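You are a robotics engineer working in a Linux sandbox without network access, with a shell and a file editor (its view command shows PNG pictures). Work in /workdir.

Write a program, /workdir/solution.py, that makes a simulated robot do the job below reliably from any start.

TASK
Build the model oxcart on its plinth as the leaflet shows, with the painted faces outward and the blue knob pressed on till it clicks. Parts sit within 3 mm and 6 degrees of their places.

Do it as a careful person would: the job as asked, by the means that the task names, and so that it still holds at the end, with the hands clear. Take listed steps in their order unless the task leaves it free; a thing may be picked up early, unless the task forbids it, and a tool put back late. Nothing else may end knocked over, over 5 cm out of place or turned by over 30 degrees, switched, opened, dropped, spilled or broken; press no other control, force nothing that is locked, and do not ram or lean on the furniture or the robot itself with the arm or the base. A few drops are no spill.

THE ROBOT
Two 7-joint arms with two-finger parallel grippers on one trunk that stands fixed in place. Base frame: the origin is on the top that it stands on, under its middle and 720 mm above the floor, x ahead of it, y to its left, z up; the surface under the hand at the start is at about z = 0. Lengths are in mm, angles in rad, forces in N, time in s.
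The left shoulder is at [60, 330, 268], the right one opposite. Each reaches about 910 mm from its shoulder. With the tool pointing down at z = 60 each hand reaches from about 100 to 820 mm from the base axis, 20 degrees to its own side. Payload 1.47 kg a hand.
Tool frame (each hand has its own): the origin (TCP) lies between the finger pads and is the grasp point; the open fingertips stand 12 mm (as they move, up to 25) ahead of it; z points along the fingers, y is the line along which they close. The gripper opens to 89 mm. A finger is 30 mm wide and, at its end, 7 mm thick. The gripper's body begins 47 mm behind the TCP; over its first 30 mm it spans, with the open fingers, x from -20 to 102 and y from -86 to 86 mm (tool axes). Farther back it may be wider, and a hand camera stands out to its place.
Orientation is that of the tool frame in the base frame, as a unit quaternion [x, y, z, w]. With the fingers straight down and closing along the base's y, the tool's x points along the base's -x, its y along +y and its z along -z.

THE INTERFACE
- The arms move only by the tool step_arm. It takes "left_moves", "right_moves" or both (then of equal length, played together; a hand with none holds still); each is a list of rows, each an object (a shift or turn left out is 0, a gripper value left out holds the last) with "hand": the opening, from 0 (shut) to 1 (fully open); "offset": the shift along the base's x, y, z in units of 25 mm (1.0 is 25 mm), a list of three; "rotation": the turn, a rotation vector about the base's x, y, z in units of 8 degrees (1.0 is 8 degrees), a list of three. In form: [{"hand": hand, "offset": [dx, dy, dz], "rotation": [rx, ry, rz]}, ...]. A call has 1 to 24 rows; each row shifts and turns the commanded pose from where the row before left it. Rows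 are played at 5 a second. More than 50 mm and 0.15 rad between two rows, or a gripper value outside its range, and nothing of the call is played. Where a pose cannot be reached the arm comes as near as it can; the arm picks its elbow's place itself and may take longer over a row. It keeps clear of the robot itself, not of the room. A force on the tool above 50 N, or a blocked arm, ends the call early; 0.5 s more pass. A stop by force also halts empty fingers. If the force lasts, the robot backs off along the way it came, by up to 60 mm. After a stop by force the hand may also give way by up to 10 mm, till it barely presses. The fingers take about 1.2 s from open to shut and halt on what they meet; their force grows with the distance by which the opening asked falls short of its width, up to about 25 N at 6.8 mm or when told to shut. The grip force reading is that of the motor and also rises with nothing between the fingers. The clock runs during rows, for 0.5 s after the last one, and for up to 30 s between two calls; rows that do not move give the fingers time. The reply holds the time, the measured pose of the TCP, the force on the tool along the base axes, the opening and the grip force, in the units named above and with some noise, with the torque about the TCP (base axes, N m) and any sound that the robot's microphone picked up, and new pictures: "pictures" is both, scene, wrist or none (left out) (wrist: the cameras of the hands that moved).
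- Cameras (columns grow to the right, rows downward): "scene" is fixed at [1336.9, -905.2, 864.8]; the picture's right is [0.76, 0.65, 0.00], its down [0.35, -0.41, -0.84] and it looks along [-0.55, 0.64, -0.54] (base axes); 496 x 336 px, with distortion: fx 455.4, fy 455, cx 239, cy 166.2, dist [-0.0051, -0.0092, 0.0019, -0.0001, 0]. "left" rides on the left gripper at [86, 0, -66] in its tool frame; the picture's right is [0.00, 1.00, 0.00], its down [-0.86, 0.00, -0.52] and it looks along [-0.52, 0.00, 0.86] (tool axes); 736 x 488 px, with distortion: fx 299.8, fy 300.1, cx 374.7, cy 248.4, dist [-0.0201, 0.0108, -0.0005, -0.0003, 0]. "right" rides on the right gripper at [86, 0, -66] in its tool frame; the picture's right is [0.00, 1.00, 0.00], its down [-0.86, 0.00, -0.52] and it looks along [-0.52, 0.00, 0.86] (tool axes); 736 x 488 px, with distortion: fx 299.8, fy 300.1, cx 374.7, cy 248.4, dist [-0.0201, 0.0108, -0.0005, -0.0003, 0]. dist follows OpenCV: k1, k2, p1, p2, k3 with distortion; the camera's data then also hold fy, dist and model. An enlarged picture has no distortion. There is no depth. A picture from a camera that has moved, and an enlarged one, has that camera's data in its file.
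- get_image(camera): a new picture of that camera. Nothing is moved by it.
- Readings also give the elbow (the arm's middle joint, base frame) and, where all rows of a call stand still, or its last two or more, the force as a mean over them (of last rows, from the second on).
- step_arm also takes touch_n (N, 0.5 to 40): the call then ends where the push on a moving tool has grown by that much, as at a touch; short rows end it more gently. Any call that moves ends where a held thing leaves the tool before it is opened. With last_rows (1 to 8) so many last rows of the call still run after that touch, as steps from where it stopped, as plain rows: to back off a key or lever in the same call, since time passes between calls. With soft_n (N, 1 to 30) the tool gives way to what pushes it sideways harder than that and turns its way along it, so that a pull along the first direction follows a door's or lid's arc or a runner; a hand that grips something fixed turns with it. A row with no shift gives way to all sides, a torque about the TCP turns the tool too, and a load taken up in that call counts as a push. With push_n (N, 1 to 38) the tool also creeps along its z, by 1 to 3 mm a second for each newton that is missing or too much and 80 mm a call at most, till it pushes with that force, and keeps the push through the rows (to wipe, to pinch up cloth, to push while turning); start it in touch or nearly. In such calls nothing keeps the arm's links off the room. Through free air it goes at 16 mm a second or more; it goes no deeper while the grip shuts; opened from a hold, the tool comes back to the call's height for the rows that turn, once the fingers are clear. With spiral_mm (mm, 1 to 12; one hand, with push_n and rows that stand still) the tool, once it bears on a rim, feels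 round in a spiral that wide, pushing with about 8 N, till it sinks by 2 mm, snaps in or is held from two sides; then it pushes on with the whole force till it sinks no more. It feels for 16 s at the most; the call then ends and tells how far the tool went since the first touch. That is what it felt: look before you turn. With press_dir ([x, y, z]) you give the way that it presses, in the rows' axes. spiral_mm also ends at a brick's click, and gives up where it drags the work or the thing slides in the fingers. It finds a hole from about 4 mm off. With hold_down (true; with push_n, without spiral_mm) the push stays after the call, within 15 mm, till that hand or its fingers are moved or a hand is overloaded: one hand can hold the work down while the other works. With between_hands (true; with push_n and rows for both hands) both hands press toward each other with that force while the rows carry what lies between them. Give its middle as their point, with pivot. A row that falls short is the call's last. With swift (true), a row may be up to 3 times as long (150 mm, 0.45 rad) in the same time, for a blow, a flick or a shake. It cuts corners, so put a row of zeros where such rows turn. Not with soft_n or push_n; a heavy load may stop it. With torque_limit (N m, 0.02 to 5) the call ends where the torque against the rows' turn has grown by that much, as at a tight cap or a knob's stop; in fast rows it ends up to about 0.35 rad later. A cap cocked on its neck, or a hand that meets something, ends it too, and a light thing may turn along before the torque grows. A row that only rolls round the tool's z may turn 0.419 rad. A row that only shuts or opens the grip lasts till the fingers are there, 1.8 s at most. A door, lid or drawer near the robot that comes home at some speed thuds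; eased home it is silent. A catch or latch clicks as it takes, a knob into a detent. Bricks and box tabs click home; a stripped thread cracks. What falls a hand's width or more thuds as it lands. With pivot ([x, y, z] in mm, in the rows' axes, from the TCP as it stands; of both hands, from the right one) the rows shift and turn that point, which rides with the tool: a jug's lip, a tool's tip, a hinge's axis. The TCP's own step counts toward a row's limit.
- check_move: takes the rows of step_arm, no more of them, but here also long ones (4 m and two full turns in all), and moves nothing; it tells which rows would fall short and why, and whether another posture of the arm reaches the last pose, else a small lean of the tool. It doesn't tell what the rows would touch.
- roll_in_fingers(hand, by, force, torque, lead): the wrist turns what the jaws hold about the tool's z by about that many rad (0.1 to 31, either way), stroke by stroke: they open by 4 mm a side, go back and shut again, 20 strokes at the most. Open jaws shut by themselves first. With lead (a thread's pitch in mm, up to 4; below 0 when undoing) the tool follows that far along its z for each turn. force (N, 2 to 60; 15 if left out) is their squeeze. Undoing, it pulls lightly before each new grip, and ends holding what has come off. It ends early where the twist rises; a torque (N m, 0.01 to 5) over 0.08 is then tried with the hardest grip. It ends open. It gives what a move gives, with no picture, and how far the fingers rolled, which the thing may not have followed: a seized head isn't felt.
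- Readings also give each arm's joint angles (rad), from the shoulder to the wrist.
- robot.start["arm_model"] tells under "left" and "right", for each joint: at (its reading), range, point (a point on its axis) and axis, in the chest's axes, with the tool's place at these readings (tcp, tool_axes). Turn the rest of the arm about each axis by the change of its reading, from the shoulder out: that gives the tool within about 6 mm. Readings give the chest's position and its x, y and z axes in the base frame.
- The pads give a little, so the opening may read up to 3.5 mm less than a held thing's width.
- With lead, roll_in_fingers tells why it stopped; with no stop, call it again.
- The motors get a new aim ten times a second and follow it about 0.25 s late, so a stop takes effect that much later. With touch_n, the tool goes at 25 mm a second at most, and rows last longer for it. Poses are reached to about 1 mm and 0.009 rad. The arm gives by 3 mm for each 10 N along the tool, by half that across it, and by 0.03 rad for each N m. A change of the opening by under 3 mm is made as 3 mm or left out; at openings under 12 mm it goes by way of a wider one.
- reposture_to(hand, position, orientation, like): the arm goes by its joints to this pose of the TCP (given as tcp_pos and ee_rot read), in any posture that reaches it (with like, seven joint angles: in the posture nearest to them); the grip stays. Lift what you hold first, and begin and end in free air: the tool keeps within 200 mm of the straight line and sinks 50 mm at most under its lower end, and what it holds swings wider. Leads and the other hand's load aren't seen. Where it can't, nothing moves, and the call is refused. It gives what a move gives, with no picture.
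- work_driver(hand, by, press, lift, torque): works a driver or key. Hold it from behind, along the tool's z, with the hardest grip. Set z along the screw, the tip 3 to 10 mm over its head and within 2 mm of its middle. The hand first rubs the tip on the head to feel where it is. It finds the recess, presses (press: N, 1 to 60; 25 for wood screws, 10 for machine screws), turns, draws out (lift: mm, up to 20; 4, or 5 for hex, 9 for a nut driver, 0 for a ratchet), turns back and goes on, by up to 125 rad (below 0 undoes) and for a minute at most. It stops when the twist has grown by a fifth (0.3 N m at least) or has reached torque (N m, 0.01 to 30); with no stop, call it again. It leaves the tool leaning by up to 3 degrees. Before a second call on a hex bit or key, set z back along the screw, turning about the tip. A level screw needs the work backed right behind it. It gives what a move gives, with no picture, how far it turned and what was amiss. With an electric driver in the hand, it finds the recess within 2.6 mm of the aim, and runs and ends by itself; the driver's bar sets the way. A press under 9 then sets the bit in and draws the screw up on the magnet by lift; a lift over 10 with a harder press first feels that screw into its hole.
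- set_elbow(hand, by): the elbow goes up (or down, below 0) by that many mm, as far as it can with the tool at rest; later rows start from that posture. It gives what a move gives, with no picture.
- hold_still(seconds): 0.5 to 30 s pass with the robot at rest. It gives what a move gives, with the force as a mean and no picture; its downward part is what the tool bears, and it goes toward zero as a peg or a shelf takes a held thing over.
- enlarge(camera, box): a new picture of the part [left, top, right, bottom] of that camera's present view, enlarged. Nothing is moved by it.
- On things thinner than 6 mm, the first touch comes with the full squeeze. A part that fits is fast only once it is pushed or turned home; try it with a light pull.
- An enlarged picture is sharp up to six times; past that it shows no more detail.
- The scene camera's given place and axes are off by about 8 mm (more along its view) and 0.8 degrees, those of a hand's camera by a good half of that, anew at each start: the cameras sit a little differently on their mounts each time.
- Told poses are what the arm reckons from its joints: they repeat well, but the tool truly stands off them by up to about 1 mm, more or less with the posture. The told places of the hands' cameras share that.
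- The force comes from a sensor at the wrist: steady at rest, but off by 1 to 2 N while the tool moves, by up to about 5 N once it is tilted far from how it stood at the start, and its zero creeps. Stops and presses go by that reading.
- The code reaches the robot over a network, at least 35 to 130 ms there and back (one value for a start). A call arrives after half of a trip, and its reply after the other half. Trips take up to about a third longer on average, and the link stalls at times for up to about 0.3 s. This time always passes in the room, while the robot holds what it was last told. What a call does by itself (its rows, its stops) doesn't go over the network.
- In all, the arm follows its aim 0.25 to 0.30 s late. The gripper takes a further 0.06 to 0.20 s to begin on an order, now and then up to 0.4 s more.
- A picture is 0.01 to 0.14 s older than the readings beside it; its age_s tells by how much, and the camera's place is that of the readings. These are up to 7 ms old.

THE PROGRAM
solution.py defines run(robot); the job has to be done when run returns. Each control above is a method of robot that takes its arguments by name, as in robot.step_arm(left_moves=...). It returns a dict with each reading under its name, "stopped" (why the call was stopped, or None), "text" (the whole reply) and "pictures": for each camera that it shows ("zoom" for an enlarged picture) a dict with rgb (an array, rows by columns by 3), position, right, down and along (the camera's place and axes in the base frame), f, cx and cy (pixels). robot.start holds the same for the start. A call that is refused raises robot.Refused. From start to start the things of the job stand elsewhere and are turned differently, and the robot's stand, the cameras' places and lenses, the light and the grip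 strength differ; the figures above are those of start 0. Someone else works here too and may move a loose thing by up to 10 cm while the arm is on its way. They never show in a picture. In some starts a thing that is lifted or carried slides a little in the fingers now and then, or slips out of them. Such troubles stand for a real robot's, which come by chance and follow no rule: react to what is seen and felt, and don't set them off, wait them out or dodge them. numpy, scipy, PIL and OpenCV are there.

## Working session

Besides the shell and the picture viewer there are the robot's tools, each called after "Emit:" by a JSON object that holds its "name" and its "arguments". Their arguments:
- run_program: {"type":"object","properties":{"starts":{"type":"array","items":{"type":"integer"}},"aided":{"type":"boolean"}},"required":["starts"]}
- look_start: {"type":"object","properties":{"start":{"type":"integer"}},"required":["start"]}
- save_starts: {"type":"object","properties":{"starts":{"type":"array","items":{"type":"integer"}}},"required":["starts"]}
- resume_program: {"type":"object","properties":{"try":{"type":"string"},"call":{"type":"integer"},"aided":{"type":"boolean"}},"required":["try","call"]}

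Start 0 reads:
clock: 0.0
left_tcp_pos: [416.2, 263.2, 321.9]
left_ee_rot: [0.0, 1.0, 0.0, 0.0]
left_ft_force: [0.0, 0.0, 0.0]
left_torque: [0.0, 0.0, 0.0]
left_width: 88.8
left_gripper_force: 0.1
left_joint angles: [1.328, -0.681, -0.827, 2.131, -0.482, 1.518, -2.485]
left_elbow: [60.0, 491.1, 518.1]
right_tcp_pos: [460.8, -41.6, 342.2]
right_ee_rot: [0.0, 1.0, 0.0, 0.0]
right_ft_force: [0.0, 0.0, 0.0]
right_torque: [0.0, 0.0, 0.0]
right_width: 88.8
right_gripper_force: 0.2
right_joint angles: [0.497, 0.052, 0.131, 1.653, -0.007, 1.436, -2.513]
right_elbow: [116.2, -292.1, 557.9]
chest position: [-0.2, -0.2, 268.2]
chest axes: [[1.0, 0.0, 0.0], [0.0, 1.0, 0.0], [0.0, 0.0, 1.0]]
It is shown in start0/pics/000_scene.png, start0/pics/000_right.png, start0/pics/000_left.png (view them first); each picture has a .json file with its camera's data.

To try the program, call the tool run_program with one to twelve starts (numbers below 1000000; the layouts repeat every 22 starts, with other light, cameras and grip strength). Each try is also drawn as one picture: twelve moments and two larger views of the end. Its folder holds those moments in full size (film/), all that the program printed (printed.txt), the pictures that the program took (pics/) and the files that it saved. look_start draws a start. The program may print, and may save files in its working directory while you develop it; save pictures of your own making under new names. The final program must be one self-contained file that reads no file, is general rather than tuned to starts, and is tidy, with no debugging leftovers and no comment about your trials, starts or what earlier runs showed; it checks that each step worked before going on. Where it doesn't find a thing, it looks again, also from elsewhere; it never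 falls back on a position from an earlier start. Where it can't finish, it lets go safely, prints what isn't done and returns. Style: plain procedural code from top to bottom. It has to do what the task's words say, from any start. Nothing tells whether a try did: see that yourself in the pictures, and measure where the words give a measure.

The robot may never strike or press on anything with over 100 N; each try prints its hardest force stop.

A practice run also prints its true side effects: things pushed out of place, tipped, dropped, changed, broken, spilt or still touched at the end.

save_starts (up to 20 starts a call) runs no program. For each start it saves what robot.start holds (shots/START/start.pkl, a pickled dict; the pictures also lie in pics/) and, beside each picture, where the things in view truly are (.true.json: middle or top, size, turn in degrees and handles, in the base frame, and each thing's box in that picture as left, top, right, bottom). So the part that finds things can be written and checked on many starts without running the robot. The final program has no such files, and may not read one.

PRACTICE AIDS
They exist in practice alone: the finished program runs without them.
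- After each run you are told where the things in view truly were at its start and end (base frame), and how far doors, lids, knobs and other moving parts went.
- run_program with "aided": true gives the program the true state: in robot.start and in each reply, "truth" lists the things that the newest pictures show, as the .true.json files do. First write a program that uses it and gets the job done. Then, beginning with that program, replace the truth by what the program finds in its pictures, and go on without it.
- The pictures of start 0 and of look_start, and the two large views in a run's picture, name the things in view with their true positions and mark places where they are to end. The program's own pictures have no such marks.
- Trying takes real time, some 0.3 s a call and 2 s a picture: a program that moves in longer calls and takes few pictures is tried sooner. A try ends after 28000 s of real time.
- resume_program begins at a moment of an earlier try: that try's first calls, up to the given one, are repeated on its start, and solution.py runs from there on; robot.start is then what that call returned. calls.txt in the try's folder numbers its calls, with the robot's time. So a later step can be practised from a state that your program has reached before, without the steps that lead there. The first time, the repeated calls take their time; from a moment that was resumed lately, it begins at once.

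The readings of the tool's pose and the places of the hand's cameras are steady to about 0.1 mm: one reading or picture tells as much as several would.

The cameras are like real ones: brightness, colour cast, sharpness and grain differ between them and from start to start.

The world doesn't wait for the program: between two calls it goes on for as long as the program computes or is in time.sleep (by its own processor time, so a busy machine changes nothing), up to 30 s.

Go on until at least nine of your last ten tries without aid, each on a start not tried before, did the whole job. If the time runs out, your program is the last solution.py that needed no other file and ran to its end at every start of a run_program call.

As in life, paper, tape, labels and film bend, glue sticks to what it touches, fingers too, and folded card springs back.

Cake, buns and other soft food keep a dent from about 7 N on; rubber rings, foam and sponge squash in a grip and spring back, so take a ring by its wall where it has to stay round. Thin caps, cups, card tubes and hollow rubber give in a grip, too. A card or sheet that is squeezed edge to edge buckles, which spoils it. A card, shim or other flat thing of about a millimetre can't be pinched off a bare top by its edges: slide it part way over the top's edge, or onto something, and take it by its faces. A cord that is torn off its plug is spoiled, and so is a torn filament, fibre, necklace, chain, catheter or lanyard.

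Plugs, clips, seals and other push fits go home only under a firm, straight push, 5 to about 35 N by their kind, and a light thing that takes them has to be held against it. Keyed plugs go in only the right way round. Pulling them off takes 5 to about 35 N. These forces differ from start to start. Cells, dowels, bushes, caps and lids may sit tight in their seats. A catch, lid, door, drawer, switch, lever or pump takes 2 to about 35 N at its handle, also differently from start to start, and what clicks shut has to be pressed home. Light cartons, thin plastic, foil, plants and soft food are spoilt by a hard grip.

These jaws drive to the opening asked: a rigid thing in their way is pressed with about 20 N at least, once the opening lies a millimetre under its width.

```bash
cd /workdir; ls -laR . | head -50; nproc; free -g; python3 -c "import cv2, scipy, numpy; print(cv2.__version__, scipy.__version__, numpy.__version__)"
```

```text
.:
total 16
drwxr-xr-x  4 agent agent 4096 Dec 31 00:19 .
drwxr-xr-x 22 root  root  4096 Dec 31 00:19 ..
drwxr-xr-x  2 agent agent 4096 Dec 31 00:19 pics
drwxr-xr-x  3 agent agent 4096 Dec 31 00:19 start0

./pics:
total 8
drwxr-xr-x 2 agent agent 4096 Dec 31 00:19 .
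drwxr-xr-x 4 agent agent 4096 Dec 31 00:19 ..

./start0:
total 12
drwxr-xr-x 3 agent agent 4096 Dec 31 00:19 .
drwxr-xr-x 4 agent agent 4096 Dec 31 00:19 ..
drwxr-xr-x 2 agent agent 4096 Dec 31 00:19 pics

./start0/pics:
total 1256
drwxr-xr-x 2 agent agent   4096 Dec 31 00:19 .
drwxr-xr-x 3 agent agent   4096 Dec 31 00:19 ..
-rw-r--r-- 1 agent agent    272 Jan  1  1970 000_left.json
-rw-r--r-- 1 agent agent 508868 Jan  1  1970 000_left.png
-rw-r--r-- 1 agent agent    273 Jan  1  1970 000_right.json
-rw-r--r-- 1 agent agent 485175 Jan  1  1970 000_right.png
-rw-r--r-- 1 agent agent    274 Jan  1  1970 000_scene.json
-rw-r--r-- 1 agent agent 263782 Jan  1  1970 000_scene.png
2
               total        used        free      shared  buff/cache   available
Mem:               3           0           3           0           0           3
Swap:              0           0           0
4.12.0 1.16.1 2.3.5
```

View /workdir/start0/pics/000_scene.png

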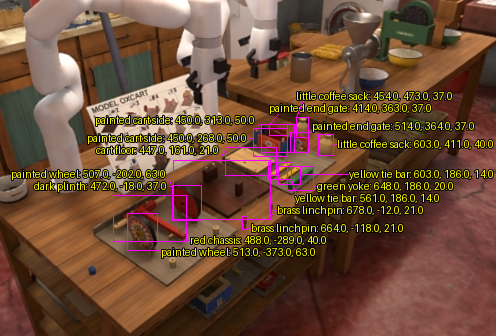

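View /workdir/start0/pics/000_right.png

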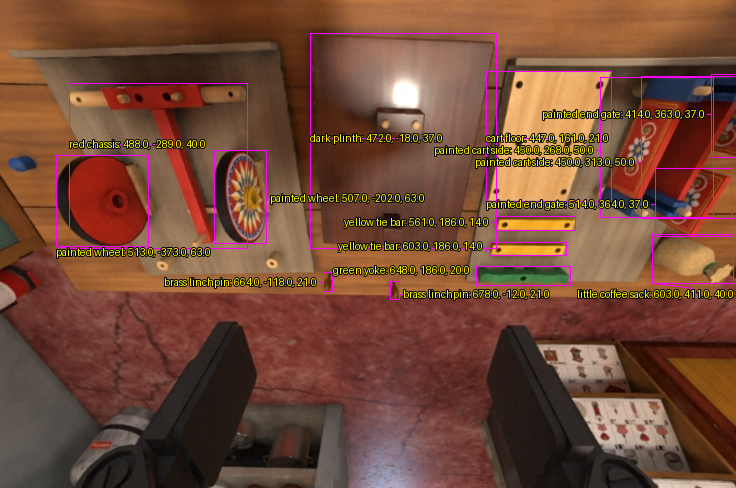

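View /workdir/start0/pics/000_left.png

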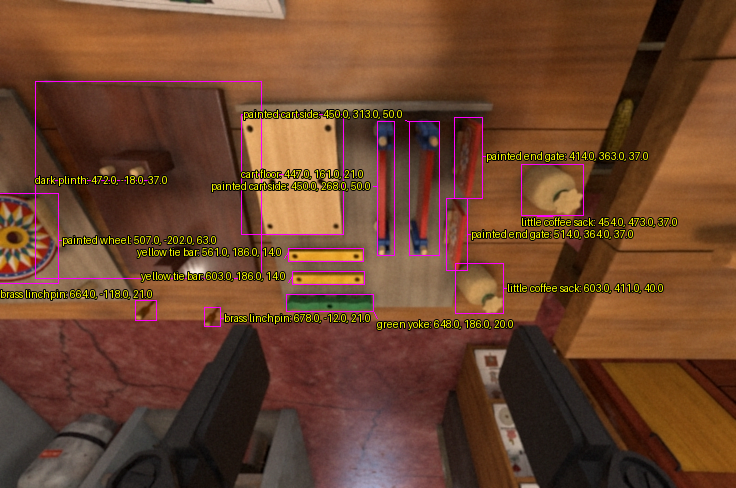

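Emit:
{"name": "save_starts", "arguments": {"starts": [0,1,2,3,4,5,6,7,8,9,10,11,12,13,14,15,16,17,18,19]}}

```text
shots/0: start.pkl, pics/000_scene.true.json, pics/000_right.true.json, pics/000_left.true.json
shots/1: start.pkl, pics/000_scene.true.json, pics/000_right.true.json, pics/000_left.true.json
shots/2: start.pkl, pics/000_scene.true.json, pics/000_right.true.json, pics/000_left.true.json
shots/3: start.pkl, pics/000_scene.true.json, pics/000_right.true.json, pics/000_left.true.json
shots/4: start.pkl, pics/000_scene.true.json, pics/000_right.true.json, pics/000_left.true.json
shots/5: start.pkl, pics/000_scene.true.json, pics/000_right.true.json, pics/000_left.true.json
shots/6: start.pkl, pics/000_scene.true.json, pics/000_right.true.json, pics/000_left.true.json
shots/7: start.pkl, pics/000_scene.true.json, pics/000_right.true.json, pics/000_left.true.json
shots/8: start.pkl, pics/000_scene.true.json, pics/000_right.true.json, pics/000_left.true.json
shots/9: start.pkl, pics/000_scene.true.json, pics/000_right.true.json, pics/000_left.true.json
shots/10: start.pkl, pics/000_scene.true.json, pics/000_right.true.json, pics/000_left.true.json
shots/11: start.pkl, pics/000_scene.true.json, pics/000_right.true.json, pics/000_left.true.json
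shots/12: start.pkl, pics/000_scene.true.json, pics/000_right.true.json, pics/000_left.true.json
shots/13: start.pkl, pics/000_scene.true.json, pics/000_right.true.json, pics/000_left.true.json
shots/14: start.pkl, pics/000_scene.true.json, pics/000_right.true.json, pics/000_left.true.json
shots/15: start.pkl, pics/000_scene.true.json, pics/000_right.true.json, pics/000_left.true.json
shots/16: start.pkl, pics/000_scene.true.json, pics/000_right.true.json, pics/000_left.true.json
shots/17: start.pkl, pics/000_scene.true.json, pics/000_right.true.json, pics/000_left.true.json
shots/18: start.pkl, pics/000_scene.true.json, pics/000_right.true.json, pics/000_left.true.json
shots/19: start.pkl, pics/000_scene.true.json, pics/000_right.true.json, pics/000_left.true.json
```

```bash
cd /workdir; cat start0/pics/*.json; ls -R shots | head -40
```

```text
{"position": [329.9, 263.3, 388.0], "right": [0.001, 1.0, 0.0001], "down": [0.8567, -0.0009, 0.5159], "along": [0.5159, -0.0004, -0.8567], "f": 299.8, "cx": 374.7, "cy": 248.4, "fy": 300.1, "dist": [-0.0201, 0.0108, -0.0005, -0.0003, 0], "model": "radial", "age_s": 0.022}{"position": [374.9, -41.1, 408.3], "right": [0.0012, 1.0, 0.0005], "down": [0.8562, -0.0013, 0.5167], "along": [0.5167, -0.0002, -0.8562], "f": 299.8, "cx": 374.7, "cy": 248.4, "fy": 300.1, "dist": [-0.0201, 0.0108, -0.0005, -0.0003, 0], "model": "radial", "age_s": 0.035}{"position": [1336.9, -905.2, 864.8], "right": [0.7569, 0.6536, 0.0], "down": [0.3503, -0.4056, -0.8443], "along": [-0.5518, 0.639, -0.5359], "f": 455.4, "cx": 239.0, "cy": 166.2, "fy": 455.0, "dist": [-0.0051, -0.0092, 0.0019, -0.0001, 0], "model": "radial", "age_s": 0.08}shots:
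0
1
10
11
12
13
14
15
16
17
18
19
2
3
4
5
6
7
8
9

shots/0:
pics
start.pkl

shots/0/pics:
000_left.json
000_left.png
000_left.true.json
000_right.json
000_right.png
000_right.true.json
000_scene.json
000_scene.png
000_scene.true.json

shots/1:
pics
start.pkl
```

```bash
cd /workdir; cat shots/0/pics/000_scene.true.json; echo; python3 -c "
import pickle
s=pickle.load(open('shots/0/start.pkl','rb'))
for k,v in s.items():
    if k=='pictures':
        for c,p in v.items(): print(c,{a:(b if a!='rgb' else b.shape) for a,b in p.items()})
    else: print(k,':',v)
"
```

```text
{"time_s": 0.0, "things": [{"name": "dark plinth", "centre": [472.0, -18.0, 37.0], "size": [200.0, 260.0, 73.0], "yaw": 88.0, "tilt": 0, "foot_top_z": [0.0, 73.0], "box": [173, 160, 270, 219]}, {"name": "red chassis", "centre": [488.0, -289.0, 40.0], "size": [198.0, 199.0, 47.0], "yaw": 92.0, "tilt": 0, "foot_top_z": [16.0, 63.0], "box": [113, 195, 186, 241]}, {"name": "painted wheel", "centre": [513.0, -373.0, 63.0], "size": [111.0, 111.0, 24.0], "yaw": -178.0, "tilt": 90, "foot_top_z": [6.0, 121.0], "box": [127, 213, 157, 250]}, {"name": "brass linchpin", "centre": [664.0, -118.0, 21.0], "size": [13.0, 13.0, 41.0], "yaw": -145.0, "tilt": 0, "foot_top_z": [0.0, 41.0], "box": [242, 216, 247, 229]}, {"name": "painted wheel", "centre": [507.0, -202.0, 63.0], "size": [111.0, 111.0, 24.0], "yaw": 2.0, "tilt": 90, "foot_top_z": [6.0, 121.0], "box": [172, 185, 201, 220]}, {"name": "brass linchpin", "centre": [678.0, -12.0, 21.0], "size": [13.0, 13.0, 41.0], "yaw": -22.0, "tilt": 0, "foot_top_z": [0.0, 41.0], "box": [269, 202, 273, 214]}, {"name": "cart floor", "centre": [447.0, 161.0, 21.0], "size": [104.0, 150.0, 10.0], "yaw": 90.0, "tilt": 0, "foot_top_z": [16.0, 26.0], "box": [225, 147, 276, 175]}, {"name":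 "painted cart side", "centre": [450.0, 268.0, 50.0], "size": [16.0, 144.0, 80.0], "yaw": -90.0, "tilt": 0, "foot_top_z": [11.0, 90.0], "box": [253, 128, 287, 156]}, {"name": "painted cart side", "centre": [450.0, 313.0, 50.0], "size": [16.0, 144.0, 80.0], "yaw": 90.0, "tilt": 0, "foot_top_z": [11.0, 90.0], "box": [261, 124, 294, 152]}, {"name": "painted end gate", "centre": [414.0, 363.0, 37.0], "size": [78.0, 6.0, 57.0], "yaw": -180.0, "tilt": 0, "foot_top_z": [8.0, 65.0], "box": [269, 124, 287, 135]}, {"name": "painted end gate", "centre": [514.0, 364.0, 37.0], "size": [78.0, 6.0, 57.0], "yaw": -180.0, "tilt": 0, "foot_top_z": [8.0, 65.0], "box": [290, 132, 308, 152]}, {"name": "little coffee sack", "centre": [454.0, 473.0, 37.0], "size": [48.0, 48.0, 74.0], "yaw": -59.0, "tilt": 0, "foot_top_z": [0.0, 74.0], "box": [296, 117, 308, 137]}, {"name": "little coffee sack", "centre": [603.0, 411.0, 40.0], "size": [48.0, 48.0, 74.0], "yaw": -154.0, "tilt": 13, "foot_top_z": [-3.0, 84.0], "box": [318, 134, 333, 155]}, {"name": "yellow tie bar", "centre": [561.0, 186.0, 14.0], "size": [108.0, 16.0, 12.0], "yaw": 90.0, "tilt": 0, "foot_top_z": [8.0, 20.0], "box": [268, 162, 291, 179]}, {"name": "yellow tie bar", "centre": [603.0, 186.0, 14.0], "size": [108.0, 16.0, 12.0], "yaw": 90.0, "tilt": 0, "foot_top_z": [8.0, 20.0], "box": [278, 166, 300, 184]}, {"name": "green yoke", "centre": [648.0, 186.0, 20.0], "size": [134.0, 16.0, 24.0], "yaw": 90.0, "tilt": 0, "foot_top_z": [8.0, 32.0], "box": [287, 166, 313, 190]}]}
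stopped : None
text : clock: 0.0
left_tcp_pos: [416.2, 263.2, 321.9]
left_ee_rot: [0.0, 1.0, 0.0, 0.0]
left_ft_force: [0.0, 0.0, 0.0]
left_torque: [0.0, 0.0, 0.0]
left_width: 88.8
left_gripper_force: 0.1
left_joint angles: [1.328, -0.681, -0.827, 2.131, -0.482, 1.518, -2.485]
left_elbow: [60.0, 491.1, 518.1]
right_tcp_pos: [460.8, -41.6, 342.2]
right_ee_rot: [0.0, 1.0, 0.0, 0.0]
right_ft_force: [0.0, 0.0, 0.0]
right_torque: [0.0, 0.0, 0.0]
right_width: 88.8
right_gripper_force: 0.2
right_joint angles: [0.497, 0.052, 0.131, 1.653, -0.007, 1.436, -2.513]
right_elbow: [116.2, -292.1, 557.9]
chest position: [-0.2, -0.2, 268.2]
chest axes: [[1.0, 0.0, 0.0], [0.0, 1.0, 0.0], [0.0, 0.0, 1.0]]
clock : 0.0
left_tcp_pos : [416.2, 263.2, 321.9]
left_ee_rot : [0.0, 1.0, 0.0, 0.0]
left_ft_force : [0.0, 0.0, 0.0]
left_torque : [0.0, 0.0, 0.0]
left_width : 88.8
left_gripper_force : 0.1
left_joint angles : [1.328, -0.681, -0.827, 2.131, -0.482, 1.518, -2.485]
left_elbow : [60.0, 491.1, 518.1]
right_tcp_pos : [460.8, -41.6, 342.2]
right_ee_rot : [0.0, 1.0, 0.0, 0.0]
right_ft_force : [0.0, 0.0, 0.0]
right_torque : [0.0, 0.0, 0.0]
right_width : 88.8
right_gripper_force : 0.2
right_joint angles : [0.497, 0.052, 0.131, 1.653, -0.007, 1.436, -2.513]
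right_elbow : [116.2, -292.1, 557.9]
chest position : [-0.2, -0.2, 268.2]
chest axes : [[1.0, 0.0, 0.0], [0.0, 1.0, 0.0], [0.0, 0.0, 1.0]]
scene {'position': array([1336.9, -905.2,  864.8]), 'right': array([0.7569, 0.6536, 0.    ]), 'down': array([ 0.3503, -0.4056, -0.8443]), 'along': array([-0.5518,  0.639 , -0.5359]), 'f': 455.4, 'cx': 239.0, 'cy': 166.2, 'fy': 455.0, 'dist': array([-0.0051, -0.0092,  0.0019, -0.0001,  0.    ]), 'model': 'radial', 'age_s': 0.08, 'rgb': (336, 496, 3)}
right {'position': array([374.9, -41.1, 408.3]), 'right': array([1.2e-03, 1.0e+00, 5.0e-04]), 'down': array([ 0.8562, -0.0013,  0.5167]), 'along': array([ 5.167e-01, -2.000e-04, -8.562e-01]), 'f': 299.8, 'cx': 374.7, 'cy': 248.4, 'fy': 300.1, 'dist': array([-0.0201,  0.0108, -0.0005, -0.0003,  0.    ]), 'model': 'radial', 'age_s': 0.035, 'rgb': (488, 736, 3)}
left {'position': array([329.9, 263.3, 388. ]), 'right': array([1.e-03, 1.e+00, 1.e-04]), 'down': array([ 0.8567, -0.0009,  0.5159]), 'along': array([ 5.159e-01, -4.000e-04, -8.567e-01]), 'f': 299.8, 'cx': 374.7, 'cy': 248.4, 'fy': 300.1, 'dist': array([-0.0201,  0.0108, -0.0005, -0.0003,  0.    ]), 'model': 'radial', 'age_s': 0.022, 'rgb': (488, 736, 3)}
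arm_model : {'left': {'at': [1.32889, -0.67981, -0.82711, 2.13122, -0.48189, 1.51844, -2.48605], 'range': [[-3.05433, 3.05433], [-2.02458, 2.05949], [-3.05433, 3.05433], [-0.05236, 3.15905], [-3.05433, 3.05433], [-1.65806, 3.10669], [-3.05433, 3.05433]], 'point': [[60.0, 330.0, 0.0], [60.0, 330.0, 0.0], [15.9, 508.8, 227.9], [60.0, 491.3, 250.2], [356.1, 309.3, 300.7], [356.1, 309.3, 300.7], [416.3, 263.1, 203.7]], 'axis': [[0.0, 0.0, -1.0], [0.9709, 0.2396, 0.0], [0.1506, -0.6104, -0.7776], [0.5202, 0.7179, -0.4627], [-0.7921, 0.6081, 0.0529], [0.6089, 0.7932, 0.0001], [0.0004, -0.0004, 1.0]], 'slides': [False, False, False, False, False, False, False], 'tcp': [416.3, 263.1, 53.9], 'tool_axes': [[-1.0, -0.0008, 0.0004], [-0.0008, 1.0, 0.0004], [-0.0004, 0.0004, -1.0]]}, 'right': {'at': [0.49777, 0.05323, 0.13038, 1.65195, -0.00698, 1.43623, -2.51275], 'range': [[-3.05433, 3.05433], [-2.02458, 2.05949], [-3.05433, 3.05433], [-0.05236, 3.15905], [-3.05433, 3.05433], [-1.65806, 3.10669], [-3.05433, 3.05433]], 'point': [[60.0, -330.0, 0.0], [60.0, -330.0, 0.0], [73.7, -322.6, 292.6], [116.1, -291.7, 289.9], [399.3, -86.4, 320.9], [399.3, -86.4, 320.9], [460.8, -41.7, 224.0]], 'axis': [[0.0, 0.0, 1.0], [-0.4774, 0.8787, 0.0], [0.0467, 0.0254, 0.9986], [-0.5875, 0.8092, 0.0069], [0.8014, 0.583, -0.1336], [-0.5882, 0.8087, 0.0001], [0.0004, 0.0004, -1.0]], 'slides': [False, False, False, False, False, False, False], 'tcp': [460.8, -41.6, 74.2], 'tool_axes': [[-1.0, -0.0001, -0.0004], [-0.0001, 1.0, 0.0004], [0.0004, 0.0004, -1.0]]}}
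```

```bash
cd /workdir; python3 -c "
from PIL import Image
ims=[Image.open(f'shots/{i}/pics/000_scene.png') for i in range(12)]
print([i.size for i in ims])
W,H=496,336
o=Image.new('RGB',(W*3,H*4))
for i,im in enumerate(ims): o.paste(im.resize((W,H)),((i%3)*W,(i//3)*H))
o.save('/tmp/m.png')
"
```

```text
[(496, 336), (496, 336), (496, 336), (496, 336), (496, 336), (496, 336), (496, 336), (496, 336), (496, 336), (496, 336), (496, 336), (496, 336)]
```

View /tmp/m.png

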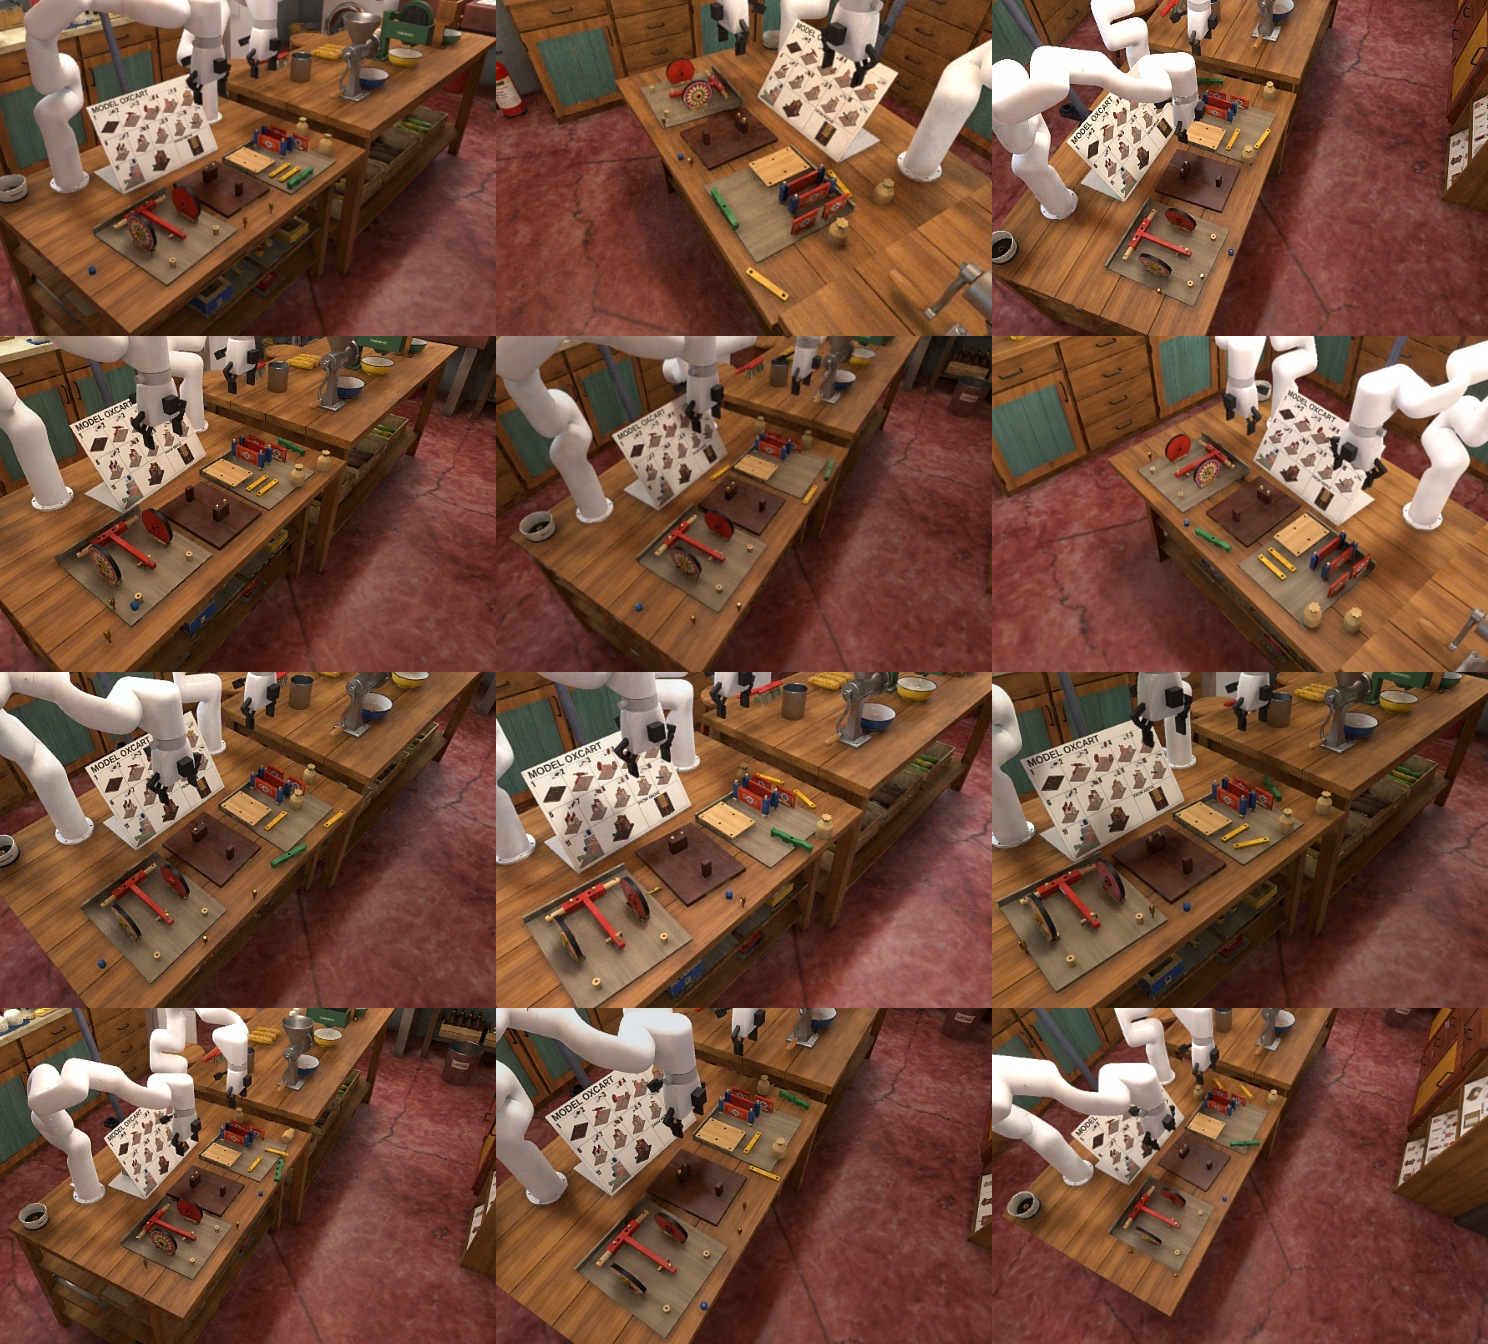

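```bash
cd /workdir; cat > solution.py <<'EOF'
import numpy as np
def run(robot):
    print([a for a in dir(robot) if not a.startswith('_')])
    print(robot.start.keys())
    r = robot.enlarge(camera="scene", box=[20,70,200,200])
    print(r['text'])
    print({k:v for k,v in r['pictures']['zoom'].items() if k!='rgb'}, r['pictures']['zoom']['rgb'].shape)
    r = robot.enlarge(camera="scene", box=[25,75,110,140])
    r = robot.enlarge(camera="scene", box=[85,60,170,125])
    r = robot.enlarge(camera="scene", box=[45,120,130,185])
    r = robot.enlarge(camera="scene", box=[100,100,185,165])
    print(r.keys())
    print(robot.start.get('truth'))
EOF
```

```text
(no output)
```

Emit:
{"name": "run_program", "arguments": {"starts": [8], "aided": true}}

```text
start 8: the program ran to its end; ended at 0 s after 5 calls; force stops 0; side effects: none; picture: runs/002_start8/film.png
truly, at the start (base frame, mm): dark plinth middle [486.0, -81.0, 37.0], turned 90.0 degrees; red chassis middle [467.0, -348.0, 40.0], turned 87.0 degrees; painted wheel middle [485.0, -434.0, 63.0], turned 177.0 degrees; brass linchpin middle [621.0, -240.0, 29.0], turned -67.0 degrees; painted wheel middle [494.0, -263.0, 63.0], turned -3.0 degrees; brass linchpin middle [498.0, -493.0, 21.0], turned 67.0 degrees; cart floor middle [425.0, 112.0, 21.0], turned 89.0 degrees; painted cart side middle [431.0, 220.0, 50.0], turned -91.0 degrees; painted cart side middle [432.0, 264.0, 50.0], turned 89.0 degrees; painted end gate middle [398.0, 316.0, 37.0], turned 179.0 degrees; painted end gate middle [498.0, 313.0, 37.0], turned 179.0 degrees; little coffee sack middle [636.0, 256.0, 45.0], turned -129.0 degrees; little coffee sack middle [656.0, 433.0, 37.0], turned 84.0 degrees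; yellow tie bar middle [540.0, 134.0, 14.0], turned 89.0 degrees; yellow tie bar middle [607.0, 130.0, 14.0], turned 63.0 degrees; green yoke middle [457.0, 414.0, 12.0], turned -30.0 degrees
truly, at the end (base frame, mm): dark plinth middle [486.0, -81.0, 37.0], turned 90.0 degrees; red chassis middle [467.0, -348.0, 40.0], turned 87.0 degrees; painted wheel middle [485.0, -434.0, 63.0], turned 177.0 degrees; brass linchpin middle [621.0, -240.0, 29.0], turned -67.0 degrees; painted wheel middle [494.0, -263.0, 63.0], turned -3.0 degrees; brass linchpin middle [498.0, -493.0, 21.0], turned 67.0 degrees; cart floor middle [425.0, 112.0, 21.0], turned 89.0 degrees; painted cart side middle [431.0, 220.0, 50.0], turned -91.0 degrees; painted cart side middle [432.0, 264.0, 50.0], turned 89.0 degrees; painted end gate middle [398.0, 316.0, 37.0], turned 179.0 degrees; painted end gate middle [498.0, 313.0, 37.0], turned 179.0 degrees; little coffee sack middle [636.0, 256.0, 45.0], turned -129.0 degrees; little coffee sack middle [656.0, 433.0, 37.0], turned 84.0 degrees; yellow tie bar middle [540.0, 134.0, 14.0], turned 89.0 degrees; yellow tie bar middle [607.0, 130.0, 14.0], turned 63.0 degrees; green yoke middle [457.0, 414.0, 12.0], turned -30.0 degrees
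32, -0.4464, -0.7884]), 'along': array([-0.5424,  0.5722, -0.6151]), 'f': 1038.1, 'cx': 575.3, 'cy': 245.0, 'age_s': 0.047} (331, 496, 3)
dict_keys(['stopped', 'text', '5.07 times; it has an f, cx and cy of its own', 'truth', 'pictures'])
[{'name': 'dark plinth', 'centre': [486.0, -81.0, 37.0], 'size': [200.0, 260.0, 73.0], 'yaw': 90.0, 'tilt': 0, 'foot_top_z': [0.0, 73.0]}, {'name': 'red chassis', 'centre': [467.0, -348.0, 40.0], 'size': [198.0, 199.0, 47.0], 'yaw': 87.0, 'tilt': 0, 'foot_top_z': [16.0, 63.0]}, {'name': 'painted wheel', 'centre': [485.0, -434.0, 63.0], 'size': [111.0, 111.0, 24.0], 'yaw': 177.0, 'tilt': 90, 'foot_top_z': [6.0, 121.0]}, {'name': 'brass linchpin', 'centre': [621.0, -240.0, 29.0], 'size': [13.0, 13.0, 41.0], 'yaw': -67.0, 'tilt': 0, 'foot_top_z': [8.0, 49.0]}, {'name': 'painted wheel', 'centre': [494.0, -263.0, 63.0], 'size': [111.0, 111.0, 24.0], 'yaw': -3.0, 'tilt': 90, 'foot_top_z': [6.0, 121.0]}, {'name': 'brass linchpin', 'centre': [498.0, -493.0, 21.0], 'size': [13.0, 13.0, 41.0], 'yaw': 67.0, 'tilt': 0, 'foot_top_z': [0.0, 41.0]}, {'name': 'cart floor', 'centre': [425.0, 112.0, 21.0], 'size': [104.0, 150.0, 10.0], 'yaw': 89.0, 'tilt': 0, 'foot_top_z': [16.0, 26.0]}, {'name': 'painted cart side', 'centre': [431.0, 220.0, 50.0], 'size': [16.0, 144.0, 80.0], 'yaw': -91.0, 'tilt': 0, 'foot_top_z': [11.0, 90.0]}, {'name': 'painted cart side', 'centre': [432.0, 264.0, 50.0], 'size': [16.0, 144.0, 80.0], 'yaw': 89.0, 'tilt': 0, 'foot_top_z': [11.0, 90.0]}, {'name': 'painted end gate', 'centre': [398.0, 316.0, 37.0], 'size': [78.0, 6.0, 57.0], 'yaw': 179.0, 'tilt': 0, 'foot_top_z': [8.0, 65.0]}, {'name': 'painted end gate', 'centre': [498.0, 313.0, 37.0], 'size': [78.0, 6.0, 57.0], 'yaw': 179.0, 'tilt': 0, 'foot_top_z': [8.0, 65.0]}, {'name':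 'little coffee sack', 'centre': [636.0, 256.0, 45.0], 'size': [48.0, 48.0, 74.0], 'yaw': -129.0, 'tilt': 0, 'foot_top_z': [8.0, 82.0]}, {'name': 'little coffee sack', 'centre': [656.0, 433.0, 37.0], 'size': [48.0, 48.0, 74.0], 'yaw': 84.0, 'tilt': 0, 'foot_top_z': [0.0, 74.0]}, {'name': 'yellow tie bar', 'centre': [540.0, 134.0, 14.0], 'size': [108.0, 16.0, 12.0], 'yaw': 89.0, 'tilt': 0, 'foot_top_z': [8.0, 20.0]}, {'name': 'yellow tie bar', 'centre': [607.0, 130.0, 14.0], 'size': [108.0, 16.0, 12.0], 'yaw': 63.0, 'tilt': 0, 'foot_top_z': [8.0, 20.0]}, {'name': 'green yoke', 'centre': [457.0, 414.0, 12.0], 'size': [134.0, 16.0, 24.0], 'yaw': -30.0, 'tilt': 0, 'foot_top_z': [0.0, 24.0]}]
```

```bash
cd /workdir; ls -R runs/002_start8; head -c 1500 runs/002_start8/printed.txt; cat runs/002_start8/calls.txt
```

```text
runs/002_start8:
calls.txt
film
film.png
pics
printed.txt
solution.py

runs/002_start8/film:
00_0s.png
01_0s.png
02_0s.png
03_0s.png
04_0s.png
05_0s.png
06_0s.png
07_0s.png
08_0s.png
09_0s.png
10_0s.png
11_0s.png

runs/002_start8/pics:
000_left.json
000_left.png
000_right.json
000_right.png
000_scene.json
000_scene.png
001_zoom.json
001_zoom.png
002_zoom.json
002_zoom.png
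003_zoom.json
003_zoom.png
004_zoom.json
004_zoom.png
005_zoom.json
005_zoom.png
['Refused', 'start']
dict_keys(['stopped', 'text', 'clock', 'left_tcp_pos', 'left_ee_rot', 'left_ft_force', 'left_torque', 'left_width', 'left_gripper_force', 'left_joint angles', 'left_elbow', 'right_tcp_pos', 'right_ee_rot', 'right_ft_force', 'right_torque', 'right_width', 'right_gripper_force', 'right_joint angles', 'right_elbow', 'chest position', 'chest axes', 'truth', 'pictures', 'arm_model'])
2.53 times; it has an f, cx and cy of its own
{'position': array([1183.6, -597.9,  764.5]), 'right': array([0.7257, 0.688 , 0.    ]), 'down': array([ 0.4232, -0.4464, -0.7884]), 'along': array([-0.5424,  0.5722, -0.6151]), 'f': 1038.1, 'cx': 575.3, 'cy': 245.0, 'age_s': 0.047} (331, 496, 3)
dict_keys(['stopped', 'text', '5.07 times; it has an f, cx and cy of its own', 'truth', 'pictures'])
[{'name': 'dark plinth', 'centre': [486.0, -81.0, 37.0], 'size': [200.0, 260.0, 73.0], 'yaw': 90.0, 'tilt': 0, 'foot_top_z': [0.0, 73.0]}, {'name': 'red chassis', 'centre': [467.0, -348.0, 40.0], 'size': [198.0, 199.0, 47.0], 'yaw': 87.0, 'tilt': 0, 'foot_top_z': [16.0, 63.0]}, {'name': 'painted wheel', 'centre': [485.0, -434.0, 63.0], 'size': [111.0, 111.0, 24.0], 'yaw': 177.0, 'tilt': 90, 'foot_top_z': [6.0, 121.0]}, {'name': 'brass linchpin', 'centre': [621.0, -240.0, 29.0], 'size': [13.0, 13.0, 41.0], 'yaw': -67.0, 'tilt': 0, 'foot_top_z': [8.0, 49.0]}, {'name': 'painted wheel', 'centre': [494.0, -263.0, 63.0], 'size': [111.0, 111.0, 24.0], 'yaw': -3.0, 'tilt': 90, 'foot_top_z': [6.0, 121.0]1 0.1 s enlarge
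2 0.1 s enlarge
3 0.2 s enlarge
4 0.3 s enlarge
5 0.4 s enlarge
```

View /workdir/runs/002_start8/film.png

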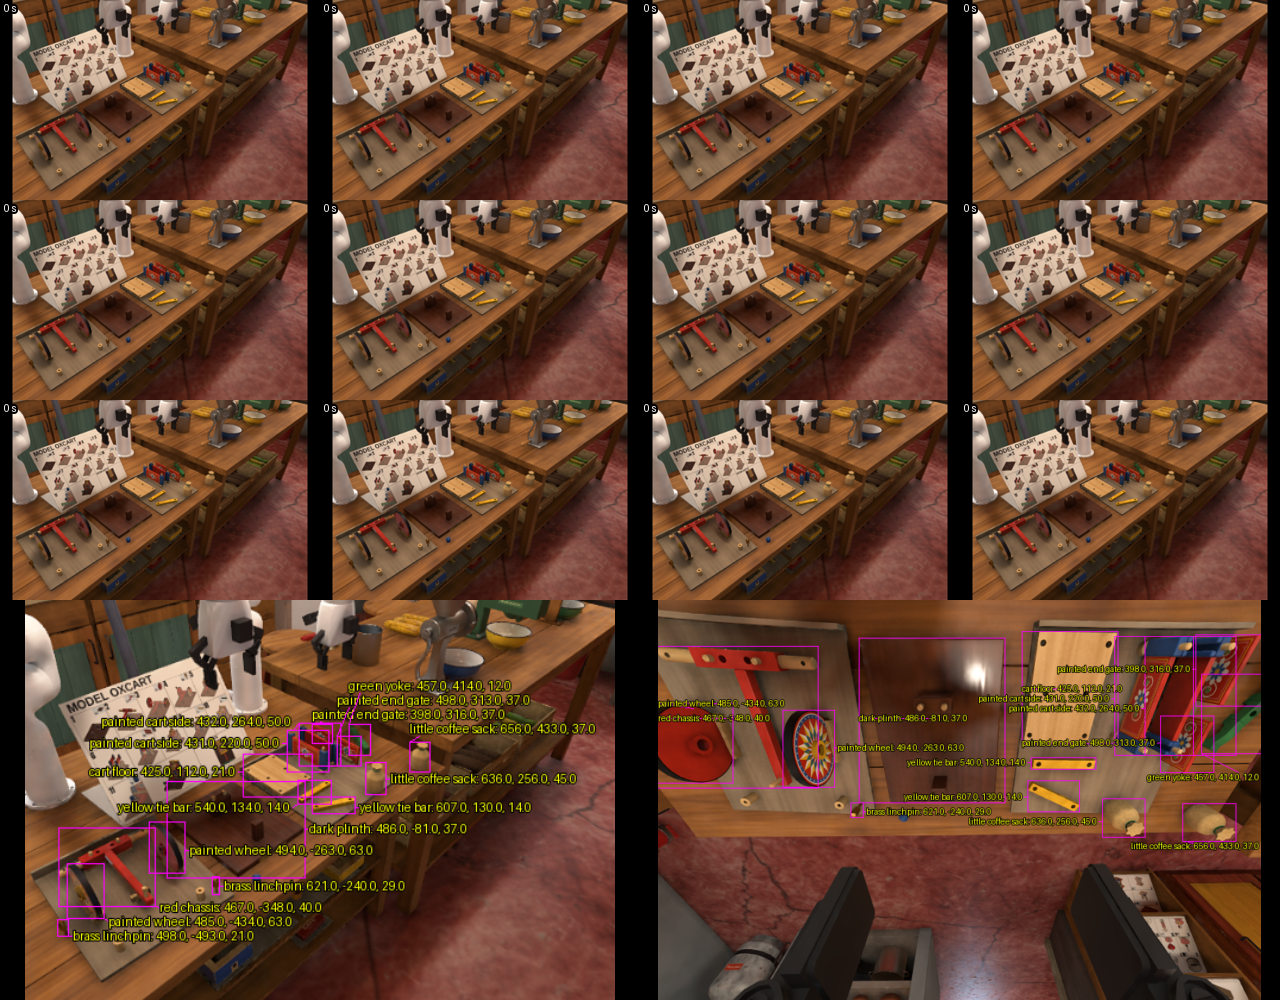

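```bash
cd /workdir; python3 -c "
from PIL import Image
ims=[Image.open(f'runs/002_start8/pics/00{i}_zoom.png') for i in range(2,6)]
print([i.size for i in ims])
W,H=ims[0].size
o=Image.new('RGB',(W*2,H*2))
for i,im in enumerate(ims): o.paste(im,((i%2)*W,(i//2)*H))
o=o.resize((int(W*2*1.7),int(H*2*1.7)),Image.LANCZOS)
o.save('/tmp/m.png')
"
```

```text
[(496, 331), (496, 331), (496, 331), (496, 331)]
```

View /tmp/m.png

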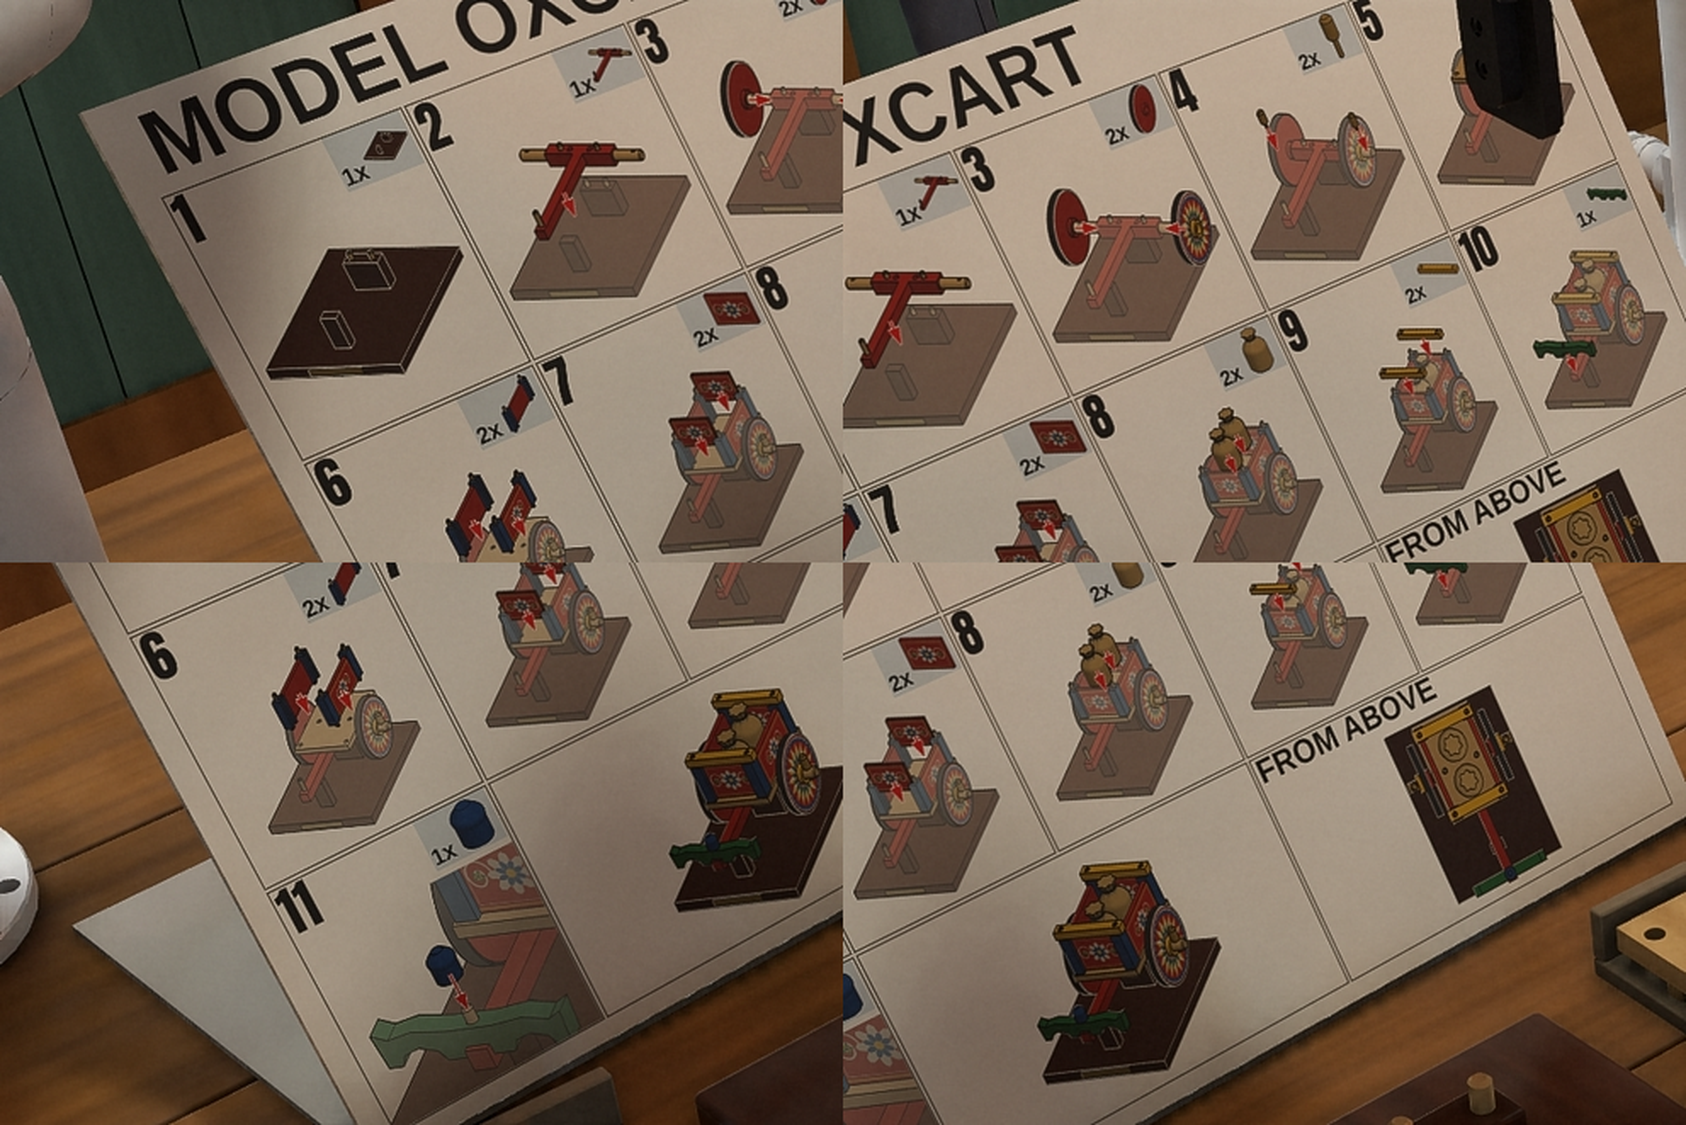

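```bash
mkdir -p /workdir/dev; cd /workdir/dev; cat > xlib.py <<'EOF'
import numpy as np, pickle, time
from scipy.spatial.transform import Rotation as Rot
np.set_printoptions(precision=2, suppress=True, linewidth=160)
S = {}
def rz(d): return Rot.from_euler('z', d, degrees=True).as_matrix()
def ry(d): return Rot.from_euler('y', d, degrees=True).as_matrix()
def rx(d): return Rot.from_euler('x', d, degrees=True).as_matrix()
DOWN = np.diag([-1., 1, -1])
def down(yaw=0, pitch=0, roll=0):
    return rz(yaw) @ ry(pitch) @ rx(roll) @ DOWN
def init(robot):
    S['robot'] = robot; S['log'] = []; upd(robot.start)
def upd(r):
    for k, v in r.items():
        if k not in ('pictures',): S[k] = v
    if r.get('pictures'):
        S['log'].append(dict(pics={c: {k: v for k, v in p.items()} for c, p in r['pictures'].items()},
            **{h: pose(h) for h in ('left', 'right')}, widths=(S['left_width'], S['right_width']), truth=r.get('truth')))
    return r
def pose(h):
    return np.array(S[h + '_tcp_pos'], float), Rot.from_quat(S[h + '_ee_rot']).as_matrix()
def rows_to(h, p, R, step=45, astep=0.14, n=None):
    p0, R0 = pose(h)
    d = np.array(p, float) - p0; w = Rot.from_matrix(R @ R0.T).as_rotvec()
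    n = n or max(1, int(np.ceil(max(np.linalg.norm(d) / step, np.linalg.norm(w) / astep))))
    return [dict(offset=list(d / n / 25), rotation=list(np.degrees(w) / n / 8)) for _ in range(n)]
def play(h, rows, **kw):
    for i in range(0, len(rows), 24):
        k = dict(kw)
        if i + 24 < len(rows): k.pop('pictures', None)
        r = upd(S['robot'].step_arm(**{h + '_moves': rows[i:i + 24]}, **k))
        if r['stopped']: print('STOP', r['text']); break
    return r
def move(h, p, R, step=45, settle=1, **kw):
    r = play(h, rows_to(h, p, R, step) + [dict(offset=[0,0,0])] * settle, **kw)
    p1, R1 = pose(h)
    print(h, 'at', p1, 'err', p1 - p, np.degrees(Rot.from_matrix(R1 @ R.T).as_rotvec()), 'q', np.array(S[h + '_joint angles']))
    return r
CAM = np.array([86., 0, -66]); AL = np.array([-0.516, 0, 0.857])
def view(h, target, dist, yaw=0, pitch=0, roll=0, **kw):
    R = down(yaw, pitch, roll)
    ray = np.array([-0.25, 0, 0.968])
    p = np.array(target, float) - R @ (CAM + dist * ray)
    return move(h, p, R, pictures='wrist', **kw)
def zoom(h, target, k=3):
    pic = [l['pics'][h] for l in S['log'] if h in l['pics']][-1]
    d = np.array(target, float) - pic['position']
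    u = pic['cx'] + pic['f'] * d @ pic['right'] / (d @ pic['along']); v = pic['cy'] + pic['f'] * d @ pic['down'] / (d @ pic['along'])
    H, W = pic['rgb'].shape[:2]; w, hh = W / k, H / k
    l = int(np.clip(u - w / 2, 0, W - w)); t = int(np.clip(v - hh / 2, 0, H - hh))
    r = upd(S['robot'].enlarge(camera=h, box=[l, t, int(l + w), int(t + hh)]))
    S['log'][-1]['cam'] = h
    return r
def save():
    pickle.dump(S['log'], open('log.pkl', 'wb'))
EOF
cat > e1.py <<'EOF'
def run(robot):
    init(robot)
    r = move('left', [400, 400, 330], down(0))
    print(r['text'])
    pl = [472, -18, 30]; ch = [470, -289, 40]
    for yaw, pitch, roll in [(0, 15, 0), (60, 0, 0), (-60, 0, 0), (0, -10, 0), (120, 0, 0)]:
        view('right', pl, 260, yaw, pitch, roll); zoom('right', [440, -18, 50], 4)
    zoom('right', [560, -18, 30], 4)
    # leaflet
    view('right', [230, -18, 130], 300, 150, -20, 0)
    zoom('right', [230, -18, 130], 2)
    for yaw, pitch, roll in [(120, 0, 0), (60, -10, 0), (0, 15, 0), (-60, -10, 0)]:
        view('right', ch, 290, yaw, pitch, roll); zoom('right', [400, -289, 40], 2.5); zoom('right', [510, -373, 60], 3);  zoom('right', [510, -202, 60], 3); zoom('right', [580, -289, 40], 4)
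    move('right', [400, -400, 330], down(0))
    for yaw, pitch, roll in [(0, 15, 0), (60, -10, 0), (-60, -10, 0), (-120, -10, 0)]:
        view('left', [470, 250, 30], 290, yaw, pitch, roll); zoom('left', [447, 161, 20], 2.5); zoom('left', [450, 290, 50], 2.5);  zoom('left', [470, 365, 40], 2.5); zoom('left', [603, 186, 20], 3)
    save()
EOF
cat xlib.py e1.py > ../solution.py
```

```text
(no output)
```

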